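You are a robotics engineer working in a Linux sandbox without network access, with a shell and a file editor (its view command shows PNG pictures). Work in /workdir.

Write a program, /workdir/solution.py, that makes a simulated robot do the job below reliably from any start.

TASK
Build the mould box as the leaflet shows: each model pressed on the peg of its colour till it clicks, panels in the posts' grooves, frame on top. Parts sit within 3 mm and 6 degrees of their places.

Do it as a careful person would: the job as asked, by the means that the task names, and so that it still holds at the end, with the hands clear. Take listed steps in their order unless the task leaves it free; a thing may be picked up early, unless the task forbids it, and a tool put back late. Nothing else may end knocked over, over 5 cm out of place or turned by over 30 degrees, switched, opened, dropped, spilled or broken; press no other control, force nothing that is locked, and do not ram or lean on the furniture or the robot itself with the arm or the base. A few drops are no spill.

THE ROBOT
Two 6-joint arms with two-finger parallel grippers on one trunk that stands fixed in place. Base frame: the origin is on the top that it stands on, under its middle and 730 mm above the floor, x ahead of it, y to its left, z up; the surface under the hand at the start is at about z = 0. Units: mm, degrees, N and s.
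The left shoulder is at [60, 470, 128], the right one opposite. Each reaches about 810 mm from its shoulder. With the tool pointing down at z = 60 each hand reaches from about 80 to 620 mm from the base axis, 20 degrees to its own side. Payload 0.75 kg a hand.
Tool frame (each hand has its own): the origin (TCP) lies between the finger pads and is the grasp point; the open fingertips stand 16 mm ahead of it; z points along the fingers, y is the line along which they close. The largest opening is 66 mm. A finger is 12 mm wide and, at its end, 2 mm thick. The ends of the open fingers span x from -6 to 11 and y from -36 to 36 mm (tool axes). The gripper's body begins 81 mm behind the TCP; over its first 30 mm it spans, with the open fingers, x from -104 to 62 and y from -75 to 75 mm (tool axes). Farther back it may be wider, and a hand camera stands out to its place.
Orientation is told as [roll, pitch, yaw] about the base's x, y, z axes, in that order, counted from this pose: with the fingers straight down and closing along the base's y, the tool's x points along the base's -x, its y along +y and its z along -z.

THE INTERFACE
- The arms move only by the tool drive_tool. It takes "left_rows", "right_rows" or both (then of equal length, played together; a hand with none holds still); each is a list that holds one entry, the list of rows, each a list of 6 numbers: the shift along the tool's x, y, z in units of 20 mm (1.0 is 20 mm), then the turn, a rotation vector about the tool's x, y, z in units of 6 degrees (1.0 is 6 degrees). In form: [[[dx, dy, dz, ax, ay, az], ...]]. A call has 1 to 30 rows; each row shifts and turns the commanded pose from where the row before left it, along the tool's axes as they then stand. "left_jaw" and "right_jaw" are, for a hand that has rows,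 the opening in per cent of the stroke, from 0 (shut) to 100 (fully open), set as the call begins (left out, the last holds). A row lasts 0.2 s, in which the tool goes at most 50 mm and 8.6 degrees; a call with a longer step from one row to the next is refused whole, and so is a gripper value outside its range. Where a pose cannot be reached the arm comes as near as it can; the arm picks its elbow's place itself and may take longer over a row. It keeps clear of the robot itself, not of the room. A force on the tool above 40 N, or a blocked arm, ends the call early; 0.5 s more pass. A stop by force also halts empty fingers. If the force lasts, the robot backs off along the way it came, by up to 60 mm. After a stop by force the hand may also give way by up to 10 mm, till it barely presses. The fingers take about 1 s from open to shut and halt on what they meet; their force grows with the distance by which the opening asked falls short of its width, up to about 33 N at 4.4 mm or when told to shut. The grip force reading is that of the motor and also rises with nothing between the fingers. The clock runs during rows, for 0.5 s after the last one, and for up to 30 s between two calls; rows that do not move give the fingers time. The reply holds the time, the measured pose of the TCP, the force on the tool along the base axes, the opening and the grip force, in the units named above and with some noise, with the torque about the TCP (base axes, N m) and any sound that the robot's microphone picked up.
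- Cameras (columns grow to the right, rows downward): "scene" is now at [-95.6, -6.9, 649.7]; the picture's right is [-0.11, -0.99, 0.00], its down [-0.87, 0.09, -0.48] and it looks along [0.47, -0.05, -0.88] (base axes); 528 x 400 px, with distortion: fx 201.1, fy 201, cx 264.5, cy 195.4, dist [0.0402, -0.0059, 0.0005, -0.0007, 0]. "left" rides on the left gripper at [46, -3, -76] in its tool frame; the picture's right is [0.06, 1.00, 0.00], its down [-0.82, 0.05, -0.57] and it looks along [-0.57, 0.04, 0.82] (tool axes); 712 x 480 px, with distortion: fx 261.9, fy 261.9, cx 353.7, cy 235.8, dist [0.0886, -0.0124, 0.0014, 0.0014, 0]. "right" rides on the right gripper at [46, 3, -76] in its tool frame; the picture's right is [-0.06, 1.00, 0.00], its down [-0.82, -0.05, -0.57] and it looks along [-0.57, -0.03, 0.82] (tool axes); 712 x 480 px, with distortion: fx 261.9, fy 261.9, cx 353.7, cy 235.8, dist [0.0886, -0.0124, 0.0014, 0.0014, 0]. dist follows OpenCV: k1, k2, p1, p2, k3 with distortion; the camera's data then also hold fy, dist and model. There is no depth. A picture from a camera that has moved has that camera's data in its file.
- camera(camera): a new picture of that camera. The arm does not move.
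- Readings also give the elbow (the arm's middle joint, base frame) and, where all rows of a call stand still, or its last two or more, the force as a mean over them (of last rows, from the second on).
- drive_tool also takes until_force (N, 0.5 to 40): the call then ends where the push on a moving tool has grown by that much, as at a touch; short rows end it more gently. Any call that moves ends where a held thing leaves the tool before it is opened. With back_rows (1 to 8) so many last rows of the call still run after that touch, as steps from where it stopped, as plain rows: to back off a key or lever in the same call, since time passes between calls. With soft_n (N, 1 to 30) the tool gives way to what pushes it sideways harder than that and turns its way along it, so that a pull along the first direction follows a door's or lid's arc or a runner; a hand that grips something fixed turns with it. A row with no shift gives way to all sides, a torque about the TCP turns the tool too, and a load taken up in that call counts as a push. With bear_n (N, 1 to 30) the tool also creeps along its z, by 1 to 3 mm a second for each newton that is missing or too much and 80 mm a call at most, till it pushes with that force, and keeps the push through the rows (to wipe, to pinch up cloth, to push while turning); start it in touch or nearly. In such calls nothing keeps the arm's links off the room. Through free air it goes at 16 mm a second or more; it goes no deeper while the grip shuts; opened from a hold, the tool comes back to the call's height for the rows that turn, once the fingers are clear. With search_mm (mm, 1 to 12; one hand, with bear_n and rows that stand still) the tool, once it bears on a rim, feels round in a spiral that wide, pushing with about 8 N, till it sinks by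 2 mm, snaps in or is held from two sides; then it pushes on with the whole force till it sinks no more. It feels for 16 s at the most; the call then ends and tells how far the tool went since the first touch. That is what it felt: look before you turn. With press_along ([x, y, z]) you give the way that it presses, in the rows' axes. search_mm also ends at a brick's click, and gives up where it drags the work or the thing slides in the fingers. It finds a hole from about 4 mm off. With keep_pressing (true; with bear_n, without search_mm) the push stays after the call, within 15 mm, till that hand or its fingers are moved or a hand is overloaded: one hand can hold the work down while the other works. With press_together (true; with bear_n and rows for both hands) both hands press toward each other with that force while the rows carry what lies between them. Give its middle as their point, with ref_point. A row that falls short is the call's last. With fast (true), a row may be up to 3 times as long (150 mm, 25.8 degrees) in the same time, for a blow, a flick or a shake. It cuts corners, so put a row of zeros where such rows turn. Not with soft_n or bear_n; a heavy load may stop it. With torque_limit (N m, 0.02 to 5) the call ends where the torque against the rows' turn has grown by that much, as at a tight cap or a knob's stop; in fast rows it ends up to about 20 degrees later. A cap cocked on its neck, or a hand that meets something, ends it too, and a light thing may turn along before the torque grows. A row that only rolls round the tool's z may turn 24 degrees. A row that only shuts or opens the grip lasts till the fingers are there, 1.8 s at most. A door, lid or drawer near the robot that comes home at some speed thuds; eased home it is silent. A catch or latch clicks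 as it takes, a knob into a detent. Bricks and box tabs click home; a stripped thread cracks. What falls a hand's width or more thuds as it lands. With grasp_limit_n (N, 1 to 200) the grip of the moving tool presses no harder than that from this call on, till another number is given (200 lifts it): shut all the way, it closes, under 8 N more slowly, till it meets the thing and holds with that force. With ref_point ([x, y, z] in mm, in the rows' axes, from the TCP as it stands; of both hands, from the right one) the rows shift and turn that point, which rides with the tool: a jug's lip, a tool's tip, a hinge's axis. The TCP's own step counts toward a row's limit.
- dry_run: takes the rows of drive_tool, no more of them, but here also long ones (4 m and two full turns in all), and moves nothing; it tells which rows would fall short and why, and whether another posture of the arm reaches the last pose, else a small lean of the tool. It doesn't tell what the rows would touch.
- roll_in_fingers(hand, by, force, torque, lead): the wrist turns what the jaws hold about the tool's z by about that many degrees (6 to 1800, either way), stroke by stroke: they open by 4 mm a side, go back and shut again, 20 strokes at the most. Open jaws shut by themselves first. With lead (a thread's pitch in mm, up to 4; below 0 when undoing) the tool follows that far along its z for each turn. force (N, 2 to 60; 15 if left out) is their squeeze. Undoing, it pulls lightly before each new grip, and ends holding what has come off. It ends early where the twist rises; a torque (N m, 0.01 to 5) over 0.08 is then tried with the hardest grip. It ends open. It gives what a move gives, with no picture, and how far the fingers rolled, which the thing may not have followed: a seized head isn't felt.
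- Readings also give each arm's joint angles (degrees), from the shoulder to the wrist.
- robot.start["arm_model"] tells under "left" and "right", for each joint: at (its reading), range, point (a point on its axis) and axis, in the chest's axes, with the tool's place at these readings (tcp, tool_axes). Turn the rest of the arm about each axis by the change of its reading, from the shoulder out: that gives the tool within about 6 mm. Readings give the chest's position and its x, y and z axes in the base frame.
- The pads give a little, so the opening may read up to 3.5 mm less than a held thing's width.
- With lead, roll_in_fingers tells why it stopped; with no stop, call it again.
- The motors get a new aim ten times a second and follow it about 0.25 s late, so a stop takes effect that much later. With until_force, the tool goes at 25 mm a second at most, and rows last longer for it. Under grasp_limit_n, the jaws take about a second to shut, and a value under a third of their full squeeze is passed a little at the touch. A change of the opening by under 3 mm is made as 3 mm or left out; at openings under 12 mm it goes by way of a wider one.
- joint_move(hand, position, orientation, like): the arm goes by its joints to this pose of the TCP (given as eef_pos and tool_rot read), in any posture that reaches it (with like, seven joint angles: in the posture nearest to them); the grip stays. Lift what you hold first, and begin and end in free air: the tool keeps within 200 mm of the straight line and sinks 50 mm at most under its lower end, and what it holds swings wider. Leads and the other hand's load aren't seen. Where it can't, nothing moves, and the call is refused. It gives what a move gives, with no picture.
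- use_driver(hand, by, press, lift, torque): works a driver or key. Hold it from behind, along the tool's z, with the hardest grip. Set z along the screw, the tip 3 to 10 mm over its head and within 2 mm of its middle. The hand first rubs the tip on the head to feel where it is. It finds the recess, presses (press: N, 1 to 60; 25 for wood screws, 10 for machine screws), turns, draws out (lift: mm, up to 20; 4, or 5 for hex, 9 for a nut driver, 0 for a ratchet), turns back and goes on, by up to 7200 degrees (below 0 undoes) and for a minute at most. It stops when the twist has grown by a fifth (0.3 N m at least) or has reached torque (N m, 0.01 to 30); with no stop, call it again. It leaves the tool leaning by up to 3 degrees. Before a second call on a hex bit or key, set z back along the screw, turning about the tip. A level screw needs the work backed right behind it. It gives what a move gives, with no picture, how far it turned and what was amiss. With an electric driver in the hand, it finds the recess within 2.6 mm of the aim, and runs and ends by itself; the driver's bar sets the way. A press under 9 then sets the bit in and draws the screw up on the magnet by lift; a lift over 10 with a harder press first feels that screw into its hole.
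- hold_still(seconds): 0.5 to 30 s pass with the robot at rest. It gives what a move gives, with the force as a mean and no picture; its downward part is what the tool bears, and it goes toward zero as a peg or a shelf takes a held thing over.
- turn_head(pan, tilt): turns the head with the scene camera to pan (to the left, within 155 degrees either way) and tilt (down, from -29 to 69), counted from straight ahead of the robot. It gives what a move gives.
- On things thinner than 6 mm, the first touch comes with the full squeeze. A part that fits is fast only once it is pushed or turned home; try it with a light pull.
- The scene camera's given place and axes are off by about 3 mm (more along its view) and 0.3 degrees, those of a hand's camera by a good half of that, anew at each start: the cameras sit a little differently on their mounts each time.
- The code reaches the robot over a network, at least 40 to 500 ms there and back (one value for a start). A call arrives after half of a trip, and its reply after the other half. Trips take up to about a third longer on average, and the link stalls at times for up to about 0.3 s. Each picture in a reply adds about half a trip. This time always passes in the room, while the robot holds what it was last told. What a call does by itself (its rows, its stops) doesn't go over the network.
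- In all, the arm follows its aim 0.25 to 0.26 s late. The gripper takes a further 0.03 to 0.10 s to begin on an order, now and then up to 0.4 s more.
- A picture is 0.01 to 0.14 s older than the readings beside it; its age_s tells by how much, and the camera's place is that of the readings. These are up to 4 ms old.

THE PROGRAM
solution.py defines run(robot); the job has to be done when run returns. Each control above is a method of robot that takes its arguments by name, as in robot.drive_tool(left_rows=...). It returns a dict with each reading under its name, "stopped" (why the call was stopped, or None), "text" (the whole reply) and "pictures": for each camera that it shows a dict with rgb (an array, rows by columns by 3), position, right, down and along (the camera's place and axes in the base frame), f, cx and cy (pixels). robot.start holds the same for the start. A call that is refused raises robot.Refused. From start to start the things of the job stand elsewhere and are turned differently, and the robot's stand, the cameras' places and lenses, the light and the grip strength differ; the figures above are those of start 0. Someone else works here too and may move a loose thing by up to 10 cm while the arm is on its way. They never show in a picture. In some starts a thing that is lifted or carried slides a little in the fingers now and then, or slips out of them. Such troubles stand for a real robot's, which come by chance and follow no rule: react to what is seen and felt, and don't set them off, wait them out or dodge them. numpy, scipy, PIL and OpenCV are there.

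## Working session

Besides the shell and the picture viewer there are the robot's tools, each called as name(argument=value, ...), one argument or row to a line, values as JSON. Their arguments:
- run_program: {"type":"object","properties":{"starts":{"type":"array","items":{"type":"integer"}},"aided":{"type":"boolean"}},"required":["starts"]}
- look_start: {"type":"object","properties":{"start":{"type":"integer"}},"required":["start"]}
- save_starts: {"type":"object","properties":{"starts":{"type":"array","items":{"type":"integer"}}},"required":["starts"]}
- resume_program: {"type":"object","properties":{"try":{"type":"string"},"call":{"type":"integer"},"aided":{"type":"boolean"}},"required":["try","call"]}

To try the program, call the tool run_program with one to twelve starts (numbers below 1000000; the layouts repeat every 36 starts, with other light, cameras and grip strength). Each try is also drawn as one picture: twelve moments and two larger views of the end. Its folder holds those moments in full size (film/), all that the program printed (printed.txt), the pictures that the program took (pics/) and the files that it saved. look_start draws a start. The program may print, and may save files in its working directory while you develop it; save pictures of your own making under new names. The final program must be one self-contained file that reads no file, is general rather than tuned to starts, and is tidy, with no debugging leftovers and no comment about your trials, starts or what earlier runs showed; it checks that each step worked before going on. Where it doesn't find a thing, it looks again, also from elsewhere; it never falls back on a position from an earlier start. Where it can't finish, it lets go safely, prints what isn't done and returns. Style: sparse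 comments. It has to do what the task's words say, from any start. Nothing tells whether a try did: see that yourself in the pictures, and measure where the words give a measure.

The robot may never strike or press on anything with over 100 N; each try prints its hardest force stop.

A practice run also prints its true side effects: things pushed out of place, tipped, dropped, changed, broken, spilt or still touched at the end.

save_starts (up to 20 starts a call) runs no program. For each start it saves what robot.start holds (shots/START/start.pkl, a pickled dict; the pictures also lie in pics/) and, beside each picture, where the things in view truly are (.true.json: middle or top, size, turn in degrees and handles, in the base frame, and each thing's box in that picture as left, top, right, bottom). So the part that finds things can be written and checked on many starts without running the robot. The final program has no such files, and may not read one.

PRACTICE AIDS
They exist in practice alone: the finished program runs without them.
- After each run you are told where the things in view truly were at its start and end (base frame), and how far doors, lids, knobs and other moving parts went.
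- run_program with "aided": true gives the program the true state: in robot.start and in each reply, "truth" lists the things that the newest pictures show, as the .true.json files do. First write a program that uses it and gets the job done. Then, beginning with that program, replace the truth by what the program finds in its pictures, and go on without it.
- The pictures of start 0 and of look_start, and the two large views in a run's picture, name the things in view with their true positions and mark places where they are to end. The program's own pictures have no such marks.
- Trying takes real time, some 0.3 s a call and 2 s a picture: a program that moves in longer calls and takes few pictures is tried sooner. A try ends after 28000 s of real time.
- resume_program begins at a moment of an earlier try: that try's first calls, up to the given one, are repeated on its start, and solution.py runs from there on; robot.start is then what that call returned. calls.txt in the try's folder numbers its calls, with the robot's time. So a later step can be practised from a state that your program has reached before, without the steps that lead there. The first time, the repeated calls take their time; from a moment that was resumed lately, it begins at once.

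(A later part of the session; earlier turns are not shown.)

```bash
cd /workdir && wc -l src/*.py && cat src/a_math.py src/b_shape.py src/c_parts.py
```

```text
  136 src/a_math.py
  137 src/b_shape.py
  184 src/c_parts.py
  245 src/d_view.py
  245 src/e_plan.py
  212 src/f_arm.py
  237 src/g_job.py
  241 src/h_work.py
  228 src/i_job.py
 1865 total
"""Builds the mould box: models on their pegs, posts, long panels, short panels, frame."""
import copy
import functools
import itertools

import cv2
import numpy as np
from scipy.optimize import least_squares
from scipy.spatial import ConvexHull
from scipy.spatial.distance import cdist
from scipy.spatial.transform import Rotation

norm = np.linalg.norm
inv = np.linalg.inv


# ---------------------------------------------------------------- poses (mm, degrees)

def turn(axis, angle):
    a = np.radians(np.asarray(angle, float))
    i, j = (axis + 1) % 3, (axis + 2) % 3
    T = np.zeros(a.shape + (4, 4))
    T[..., axis, axis] = T[..., 3, 3] = 1
    T[..., i, i] = T[..., j, j] = np.cos(a)
    T[..., j, i], T[..., i, j] = np.sin(a), -np.sin(a)
    return T


def rx(angle):
    return turn(0, angle)


def ry(angle):
    return turn(1, angle)


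def rz(angle):
    return turn(2, angle)


def pose(R, p):
    T = np.eye(4)
    T[:3, :3], T[:3, 3] = R, p
    return T


def shift(x=0.0, y=0.0, z=0.0):
    return pose(np.eye(3), (x, y, z))


def twist(d):
    return pose(Rotation.from_rotvec(np.radians(d[3:])).as_matrix(), d[:3])


def untwist(T):
    return np.r_[T[:3, 3], Rotation.from_matrix(T[:3, :3]).as_rotvec(degrees=True)]


def apply(T, points):
    offset = T[..., None, :3, 3] if T.ndim > 2 else T[:3, 3]
    return np.asarray(points, float) @ np.swapaxes(T[..., :3, :3], -1, -2) + offset


def nudge(T, d):
    """T shifted along, and turned about its own origin round, the world's axes."""
    return pose(twist(d)[:3, :3] @ T[:3, :3], T[:3, 3] + d[:3])


def about(point, turned):
    return shift(*point) @ turned @ shift(*-point)


def change(A, B):
    """The nudge that takes A to B."""
    return np.r_[B[:3, 3] - A[:3, 3], untwist(B @ inv(A))[3:]]


def heading(v):
    return np.degrees(np.arctan2(v[1], v[0]))


def levelled(T, z):
    return shift(T[0, 3], T[1, 3], z) @ rz(heading(T[:3, 0]))


def angle_between(a, b):
    return np.degrees(np.arctan2(norm(np.cross(a, b)), np.dot(a, b)))


# ---------------------------------------------------------------- arm kinematics

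DOWN = ry(180)
UPPER, FORE, HAND, CRANK = 305.85, 300.0, 199.7, 11.23
LIMITS = np.array([[-170, 170], [-100, 66], [26, 172], [-168, 168], [14, 120], [-168, 168]])


def links(sign, q):
    q = np.asarray(q, float)
    waist = shift(60, -470 * sign, 128) @ rz(sign * q[..., 0])
    shoulder = waist @ ry(q[..., 1])
    elbow = shoulder @ shift(59.55, 0, 300) @ ry(q[..., 2])
    forearm = elbow @ shift(z=FORE) @ rz(sign * q[..., 3])
    wrist = forearm @ ry(q[..., 4])
    return waist, shoulder, elbow, forearm, wrist, wrist @ shift(z=HAND) @ rz(sign * q[..., 5])


def forward(sign, q):
    return links(sign, q)[-1]


def inverse(sign, T):
    d = T[..., :3, 3] - T[..., :3, 2] * HAND - [60, -470 * sign, 128]
    waist = np.degrees(np.arctan2(d[..., 1], d[..., 0]))
    bend = np.arccos(np.clip(((d * d).sum(-1) - UPPER ** 2 - FORE ** 2) / (2 * UPPER * FORE), -1, 1))
    lean = np.arctan2(np.hypot(d[..., 0], d[..., 1]), d[..., 2])
    lean = np.degrees(lean - np.arctan2(FORE * np.sin(bend), UPPER + FORE * np.cos(bend)))
    bend = np.degrees(bend)
    M = ry(-lean - bend) @ rz(-waist) @ T
    return np.stack([sign * waist, lean - CRANK, bend + CRANK,
                     sign * np.degrees(np.arctan2(M[..., 1, 2], M[..., 0, 2])),
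                     np.degrees(np.arccos(np.clip(M[..., 2, 2], -1, 1))),
                     sign * np.degrees(np.arctan2(M[..., 2, 1], -M[..., 2, 0]))], -1)


def jacobian(sign, q, point):
    """The nudge that each joint's degree gives to a point riding on the tool."""
    frames = links(sign, q)
    axes = np.array([T[:3, k] * (sign if k == 2 else 1) for T, k in zip(frames, (2, 1, 1, 2, 1, 2))])
    levers = point - np.array([T[:3, 3] for T in frames])
    return np.c_[np.radians(np.cross(axes, levers)), axes].T


def within_limits(q):
    return np.minimum(q - LIMITS[:, 0], LIMITS[:, 1] - q).min(-1)


# ---------------------------------------------------------------- shapes

def segment(a, b, spacing):
    """Points along a straight edge, each with the piece of edge that it stands for."""
    a, b = np.array(a, float), np.array(b, float)
    n = max(2, int(norm(b - a) / spacing))
    t = (np.arange(n) + 0.75) / (n + 0.5)
    return np.c_[a + (b - a) * t[:, None], np.tile((b - a) / n, (n, 1))]


def outline(corners, z, spacing):
    return np.vstack([segment((*a, z), (*b, z), spacing) for a, b in zip(corners, np.roll(corners, -1, 0))])


def prism(corners, z0, z1, spacing):
    uprights = [segment((*c, z0), (*c, z1), 1.5 * spacing) for c in corners]
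    return np.vstack([outline(corners, z0, spacing), outline(corners, z1, spacing)] + uprights)


def rectangle(hx, hy, x=0.0, y=0.0):
    return np.array([(-hx, -hy), (hx, -hy), (hx, hy), (-hx, hy)], float) + (x, y)


def circle(r, z, n, x=0.0, y=0.0):
    step = 2 * np.pi / n
    c, s = r * np.cos(np.arange(n) * step), r * np.sin(np.arange(n) * step)
    return np.c_[x + c, y + s, np.full(n, z), -s * step, c * step, np.zeros(n)]


def block(x0, x1, y0, y1, z0, z1):
    return np.array(list(itertools.product((x0, x1), (y0, y1), (z0, z1))), float)


class Lathe:
    """A round body on the z axis through (x, y), given as (radius, height) from the bottom up."""

    def __init__(self, profile, x=0.0, y=0.0):
        self.profile, self.centre = np.array(profile, float), np.array([x, y, 0.0])

    def hulls(self):
        rings = [circle(r, z, 12)[:, :3] + self.centre for r, z in self.profile]
        return [np.vstack([a, b]) for a, b in zip(rings, rings[1:]) if abs(a[0, 2] - b[0, 2]) > 0.3]

    def edges(self, eye):
        """Creases and contour as seen from eye."""
        eye = eye - self.centre
        p = np.vstack([[0, self.profile[0, 1]], self.profile, [0, self.profile[-1, 1]]])
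        along = np.diff(p, axis=0)
        length = norm(along, axis=1)
        normal = along[:, ::-1] * [1, -1] / length[:, None]
        found = []
        for (r, z), below, above in zip(self.profile, normal, normal[1:]):
            ring = circle(r, z, int(10 + 2.4 * r))
            facing = np.c_[ring[:, :2] @ eye[:2] / r - r, np.full(len(ring), eye[2] - z)]
            a, b = facing @ below > 0, facing @ above > 0
            found.append(ring[(a != b) | (a & b & (below @ above < 0.75))])
        for start, d, n, size in zip(p, along, normal, length):
            cosine = (start[0] * n[0] - n[1] * (eye[2] - start[1])) / (n[0] * np.hypot(*eye[:2]) + 1e-9)
            if abs(cosine) < 1 and size > 1.2:
                for a in np.arctan2(eye[1], eye[0]) + np.arccos(cosine) * np.array([1, -1]):
                    ends = [(r * np.cos(a), r * np.sin(a), z) for r, z in (start, start + d)]
                    found.append(segment(*ends, 1.5))
        return np.vstack(found) + np.r_[self.centre, 0, 0, 0]


def planes(points):
    return np.unique(ConvexHull(points).equations.round(4), axis=0)


class Shape:
    """Edges to look for, and convex pieces that hide what lies behind them."""

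    def __init__(self, lines=np.zeros((0, 6)), hulls=(), lathes=(), grey=1.0):
        self.lines, self.lathes, self.grey = lines, lathes, grey
        self.hulls = list(hulls) + [h for lathe in lathes for h in lathe.hulls()]
        faces = [planes(h) for h in self.hulls]
        self.first = np.cumsum([0] + [len(f) for f in faces])[:-1]
        self.faces = np.vstack(faces)
        self.corners = np.vstack(self.hulls)
        self.low, self.high = self.corners.min(0), self.corners.max(0)
        self.middle, self.radius = (self.low + self.high) / 2, norm(self.high - self.low) / 2

    def hides(self, eye, points, margin=-0.12):
        rays = points - eye
        hidden = norm(np.cross(rays, self.middle - eye), axis=1) < (self.radius + 2) * norm(rays, axis=1)
        at_eye = self.faces[:, :3] @ eye + self.faces[:, 3] - margin
        rate = rays[hidden] @ self.faces[:, :3].T
        t = -at_eye / np.where(abs(rate) < 1e-9, 1e-9, rate)
        enters = np.maximum.reduceat(np.where(rate <= -1e-9, t, 0), self.first, axis=1)
        leaves = np.minimum.reduceat(np.where(rate > -1e-9, t, 1), self.first, axis=1)
        hidden[hidden] = (np.maximum(enters, 0) < np.minimum(leaves, 1)).any(1)
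        return hidden

    def edges(self, eye):
        found = np.vstack([self.lines] + [lathe.edges(eye) for lathe in self.lathes])
        return found[~self.hides(eye, found[:, :3])]


class Group:
    """Shapes that stand fixed to each other, seen as one."""

    def __init__(self, members):
        self.members = [(shape, T, inv(T)) for shape, T in members]
        self.middle, self.radius, self.grey = members[0][0].middle, members[0][0].radius, members[0][0].grey

    def hides(self, eye, points, margin=-0.12):
        return np.any([shape.hides(apply(back, eye), apply(back, points), margin)
                       for shape, _, back in self.members], 0)

    def edges(self, eye):
        found = []
        for shape, T, back in self.members:
            own = shape.edges(apply(back, eye))
            found.append(np.c_[apply(T, own[:, :3]), own[:, 3:] @ T[:3, :3].T])
        found = np.vstack(found)
        return found[~self.hides(eye, found[:, :3])]


def box(x0, x1, y0, y1, z0, z1):
    """A piece of bulk to keep clear of: pose, half sizes, radius round its z."""
    return shift((x0 + x1) / 2, (y0 + y1) / 2, (z0 + z1) / 2), abs(np.array([x1 - x0, y1 - y0, z1 - z0])) / 2, 0


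def drum(r, z0, z1, x=0.0, y=0.0):
    return shift(x, y, (z0 + z1) / 2), np.array([0, 0, (z1 - z0) / 2]), r


def corners_of(piece):
    T, (x, y, z), r = piece
    rim = (rectangle(x, y)[:, None] + circle(r, 0, 12 if r else 1)[:, :2]).reshape(-1, 2)
    return apply(T, [(*p, side * z) for p in rim for side in (1, -1)])


def moved(T, bulk):
    return [(T @ at, half, r) for at, half, r in bulk]


# ---------------------------------------------------------------- the kit

BASE_TOP, SOCKET, PEG, PIN, WALL = 16.0, 10.0, 7.0, 9.0, 52.0
CORNERS = rectangle(70, 50)
PEGS = {"red": -38.0, "purple": 0.0, "yellow": 38.0}
PAD_MIDDLE, TIP = 2.5, 16.0


class Grip:
    """The tool's pose on a part: the pads pinch at point, with the fingertips overhang beyond it."""

    def __init__(self, point, turned, overhang, width, cost, on_table=False):
        self.T = shift(*point) @ turned @ DOWN @ shift(-PAD_MIDDLE, 0, overhang - TIP)
        self.width, self.cost, self.on_table = width, cost, on_table
        self.opening = min(width + 15, 66)

    def altered(self, **changes):
        other = copy.copy(self)
        vars(other).update(changes)
        return other


class Kind:
    """What is known of one sort of thing.

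    rests: how it can lie on a level top; same: its symmetries; seats: its places on the base;
    entry: how far above a seat it begins to engage; patch: its colour, and that patch's radius and heights;
    makeshifts: grips for when none of the usual ones will do; sure: the share of its edges that a good fit shows."""

    def __init__(self, name, patch, shape, bulk, rests=(np.eye(4),), same=(np.eye(4),), grips=(), seats=(), entry=0.0,
                 makeshifts=(), sure=0.55):
        self.name, self.patch, self.shape, self.bulk, self.sure = name, patch, shape, bulk, sure
        lever = max(0.5, np.radians(norm(shape.high[:2])))
        self.weight = np.array([1, 1, 0.4, lever, lever, lever if len(shape.lines) else 0.03])
        self.same, self.grips, self.seats, self.entry = np.array(same), grips, seats, entry
        self.makeshifts = [*makeshifts] + [grip.altered(opening=grip.width + 7, cost=grip.cost + 1) for grip in [*grips, *makeshifts]]
        self.rests = []
        for R in rests:
            x, y, _ = apply(R, shape.middle)
            self.rests.append(shift(-x, -y, -apply(R, shape.corners)[:, 2].min()) @ R)


def base_kind():
    hole = 11.5
    lines = [prism(rectangle(95, 75), -BASE_TOP, 0, 4)]
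    lines += [prism(rectangle(hole, hole, *corner), -SOCKET + 0.3, 0, 2) for corner in CORNERS]
    lines += [circle(12, 0.4, 32, x) for x in PEGS.values()]
    hulls = [block(hole - 70, 70 - hole, -75, 75, -BASE_TOP, 0), block(-95, 95, hole - 50, 50 - hole, -BASE_TOP, 0)]
    for k in (1, -1):
        hulls += [block(-95, 95, k * 75, k * (50 + hole), -BASE_TOP, 0), block(k * 95, k * (70 + hole), -75, 75, -BASE_TOP, 0)]
    bulk = [box(-95, 95, -75, 75, -BASE_TOP, 0)] + [drum(3, 0, PEG, x) for x in PEGS.values()]
    return Kind("base", ("purple", 12, [BASE_TOP]), Shape(np.vstack(lines), hulls), bulk)


def model_kind(name, colour, profile, tilt, pinch, bulk):
    def width_at(z):
        return 2 * np.interp(z, *np.array(profile).T[::-1])

    costs = {0: 0.3, 20: 0.2, 38: 0, 45: 0, 52: 0.1, 60: 0.5, 75: 0.3, 90: 0, 110: 0.5, 135: 1}
    grips = [Grip((0, 0, pinch), ry(side * lean), 7, width_at(pinch), cost)
             for lean, cost in costs.items() for side in ((1, -1) if lean else (1,))]
    height = profile[-1][1]
    by_foot = [Grip((0, 0, 4.5), ry(lean), 6, 16, 1) for lean in (-135, -110, -90, -60, 60, 90, 110, 135)]
    by_head = [Grip((0, 0, height - 4), ry(lean), 4, width_at(height - 4), 1.5) for lean in (-60, -45, 45, 60)]
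    by_ends = [Grip((x, 0, height / 2), rx(side), overhang, height, 1.5 + abs(x) / 3)
               for side in (90, -90) for x, overhang in ((0, 6), (-4, 3), (4, 3))]
    return Kind(name, (colour, 13, [13]), Shape(lathes=[Lathe(profile)], grey=0.4), bulk, (ry(tilt), np.eye(4), rx(180)),
                rz(np.arange(0, 360, 15)), grips, [shift(PEGS[colour])], PEG, by_foot + by_head + by_ends)


def post_kind():
    h, w, d, top = 11, 3.2, 6.1, WALL + SOCKET
    section = np.array([(-h, -h), (h, -h), (h, -w), (d, -w), (d, w), (h, w), (h, h), (w, h), (w, d), (-w, d), (-w, h), (-h, h)])
    hulls = [block(-h, d, -h, d, 0, top), block(0, h, -h, -w, 0, top), block(-h, -w, 0, h, 0, top), block(w, h, w, h, 0, top)]
    pin = Lathe([(4.5, top), (4.5, top + PIN - 1.2), (3.3, top + PIN)])
    costs = {0: 0, -15: 0.2, -30: 0.6, -42: 1.2, -50: 2, 15: 0.6, 30: 1.8, 45: 2.6}
    grips = [Grip((0, 0, 51), rz(yaw) @ ry(lean), 9, 22, cost) for yaw in (0, 90, 180, 270) for lean, cost in costs.items()]
    lying = [Grip((0, 0, z), rz(yaw) @ ry(lean), 6, 22, 1) for yaw in (0, 90, 180, 270)
             for z, lean in ((53, -45), (53, 45), (53, -58), (53, 58), (50, 90), (50, -90), (31, 90), (31, -90), (10, 120), (10, -120))]
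    return Kind("post", ("dark", 12, [12, 35, 58]), Shape(prism(section, 0, top, 2), hulls, [pin]),
                [box(-h, h, -h, h, 0, top), drum(4.5, top, top + PIN)],
                [np.eye(4)] + [ry(90) @ rz(a) for a in (0, 90, 180, 270)], grips=grips,
                seats=[shift(*corner, -SOCKET) @ rz(90 * i) for i, corner in enumerate(CORNERS)], entry=SOCKET, makeshifts=lying)


def panel_kind(name, half, seats):
    extent = (-half, half, -2.5, 2.5, 0, WALL)
    flip = shift(z=WALL) @ ry(180)
    costs = {0: 0, -15: 0.2, -30: 0.6, -42: 1.4, 15: 0.3, 30: 0.9, 42: 1.8}
    grips = [Grip((x, 0, WALL - 11), ry(lean), 9, 5, cost + (x / 20) ** 2)
             for x in (0, -18, 18, -33, 33) for lean, cost in costs.items()]
    across = [Grip((x, 0, WALL / 2), rx(90) @ ry(lean), 1.6, WALL, 1 + abs(lean) / 20, on_table=True)
              for x in (0, -16, 16) for lean in (0, -20, 20)]
    return Kind(name, ("blue", 40, [25]), Shape(prism(rectangle(half, 2.5), 0, WALL, 3), [block(*extent)], grey=0.5), [box(*extent)],
                (np.eye(4), rx(90)), (np.eye(4), rz(180), flip, flip @ rz(180)), grips, seats, WALL, across, sure=0.62)


def frame_kind():
    top = 10.7
    pieces = [(12, 12, *corner) for corner in CORNERS]
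    bars = [(58, 7, 0, 50), (58, 7, 0, -50), (7, 38, 70, 0), (7, 38, -70, 0)]
    lines = [prism(rectangle(*piece), 0, top, 3) for piece in pieces] + [circle(5.2, top, 16, *corner) for corner in CORNERS]
    lines += [outline(rectangle(*bar), z, 4) for bar in bars for z in (0.2, top - 0.2)]
    extents = [(x - hx, x + hx, y - hy, y + hy, 0, top) for hx, hy, x, y in pieces + bars]
    flip = shift(z=top) @ ry(180)
    grips = [Grip(point, rz(yaw + back) @ ry(lean), 3.2 - abs(lean) / 25, 14, cost + abs(lean) / 25)
             for point, yaw, cost in (((0, 50, 5), 0, 0), ((70, 0, 5), 90, 0.6))
             for back in (0, 180) for lean in (0, -15, 15, -28, 28)]
    return Kind("frame", ("orange", 90, [9]), Shape(np.vstack(lines), [block(*e) for e in extents], grey=0.5), [box(*e) for e in extents],
                same=(np.eye(4), rz(180), flip, flip @ rz(180)), grips=grips, seats=[shift(z=WALL)], entry=PIN, sure=0.66)


def leaflet_kind():
    cells = [segment((0, y, 14), (0, y, 276), 10) for y in (-101, 1, 102)] + [segment((0, -200, 146), (0, 200, 146), 10)]
    squares = [outline(rectangle(*r), 0, 6)[:, [2, 1, 0, 5, 4, 3]] for r in ((149, 209, 155, 0), (36, 44, 70, -150))]
    lines = np.vstack(cells + squares)
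    lean = ry(26.5)
    shape = Shape(np.c_[apply(lean, lines[:, :3]), apply(lean, lines[:, 3:])], [apply(lean, block(0.3, 3, -211, 211, 0, 305))])
    return Kind("leaflet", None, shape, moved(lean, [box(-4, 110, -216, 216, 0, 310)]))


BASE, POST, FRAME, LEAFLET = base_kind(), post_kind(), frame_kind(), leaflet_kind()
MODELS = [
    model_kind("cask", "purple", [(8, 0), (8, 9), (9.2, 9), (11.1, 11.5), (12.2, 18), (12.3, 26.2), (11, 33.5), (9.2, 35)],
               79, 22, [drum(12.1, 0, 35)]),
    model_kind("buoy", "red", [(8, 0), (8, 9), (12.5, 12.2), (13.1, 16), (12.5, 19), (7.2, 21.8), (3.2, 33), (4.4, 34), (3, 39)],
               90, 15.5, [drum(12.8, 0, 21), drum(6.5, 21, 39)]),
    model_kind("capstan", "yellow", [(8, 0), (8, 9), (12, 9), (12, 13), (8, 15), (6.1, 22.8), (7, 28), (11.3, 30.4), (11.1, 34), (6, 35.5)],
               93, 12, [drum(12, 0, 36)]),
]
LONG = panel_kind("long panel", 63.5, [shift(0, y) for y in (-50, 50)])
SHORT = panel_kind("short panel", 43.5, [shift(x) @ rz(90) for x in (-70, 70)])
ORDER = MODELS + [POST, LONG, SHORT, FRAME]
RACK = Kind("slotted block", ("blue", 70, [35]), Shape(prism(rectangle(36, 72), 0, 22, 4), [block(-36, 36, -72, 72, 0, 22)], grey=0.5),
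            [box(-36, 36, -72, 72, 0, 22)])
SLOTS = [(kind, shift(0, y, 8)) for kind, y in ((SHORT, -54), (SHORT, -18), (LONG, 18), (LONG, 54))]


# ---------------------------------------------------------------- the robot's own bulk

# a finger from its tip back: z, x from and to, y of the inner and the outer face
FINGER = np.array([(16, -1.5, 6.5, 0, 1.5), (-30, -19, 20, 3.5, 20), (-45, -25, 29, 4.5, 24),
                   (-55, -29, 32, 5.3, 25), (-64, -29, 30, 6, 25), (-75, -29, 22, 6, 25)])
BODY = np.array([(x, y, -85, 19) for x in (-21, 0, 19) for y in np.linspace(-66, 66, 7)]
                + [(0, y, -103, 34) for y in (-52, -18, 18, 52)]
                + [(48, 0, -79, 19), (-87, 0, -119, 42), (-50, 0, -120, 27), (0, 0, -135, 46), (0, 0, -170, 48)])


def finger_shape(opening):
    one = np.array([(x, y + opening / 2, z) for z, *sizes in FINGER for x in sizes[:2] for y in sizes[2:]])
    return Shape(hulls=[one, one * [1, -1, 1]])


def finger_balls(opening):
    balls = []
    for z in (14.5, 11, 6, 0, -7, -15, -24, -34, -45, -57):
        x0, x1, y0, y1 = (np.interp(-z, -FINGER[:, 0], column) for column in FINGER.T[1:])
        r = (y1 - y0) / 2
        balls += [(x, side * (opening / 2 + y0 + r), z, r) for x in np.linspace(x0 + r, x1 - r, 3) for side in (1, -1)]
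    return np.array(balls)


@functools.lru_cache(maxsize=None)
def hand_balls(opening):
    return np.vstack([finger_balls(opening), BODY])


def arm_balls(sign, q):
    """Centres and radii of balls round the upper arm (the first five), forearm and wrist."""
    _, shoulder, elbow, _, wrist, _ = links(sign, q)
    centres = [apply(shoulder, [(0, 0, 20), (0, 0, 110), (0, 0, 180), (0, 0, 250), (25, 0, 300)]),
               apply(elbow, [(0, 0, z) for z in (0, 60, 120, 180, 240)]), apply(wrist, [(0, 0, 0)])]
    return np.concatenate(centres, -2), np.array([60, 36, 36, 36, 50, 52, 42, 36, 42, 46, 52.0])


PLINTH = [drum(68, 0, 150), box(-190, -40, -58, 58, 0, 75)] + [(rz(a) @ shift(z=10), np.array([102, 42, 10]), 0) for a in (0, 45, 90, 135)]
PLINTHS = moved(shift(60, -470), PLINTH) + moved(shift(60, 470), PLINTH)
# round the shoulders the robot refuses to take a hand, going by its readings
KEEP_OUT = [(shift(60, y, 37) @ rz(a), np.array([118 if a % 90 else 113, 46, 38]), 0) for y in (-470, 470) for a in (0, 45, 90, 135)]
MAST = [drum(50, 0, 70)] + moved(shift(z=50) @ ry(-9), [box(-30, 30, -30, 30, 0, 700)])
SURROUNDINGS = [box(-300, 900, -900, -580, 0, 900), box(552, 900, -600, -270, 0, 135), box(585, 900, -600, 900, 0, 60),
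                box(190, 600, 462, 900, 0, 70), box(470, 900, 520, 1000, 0, 270)]
```

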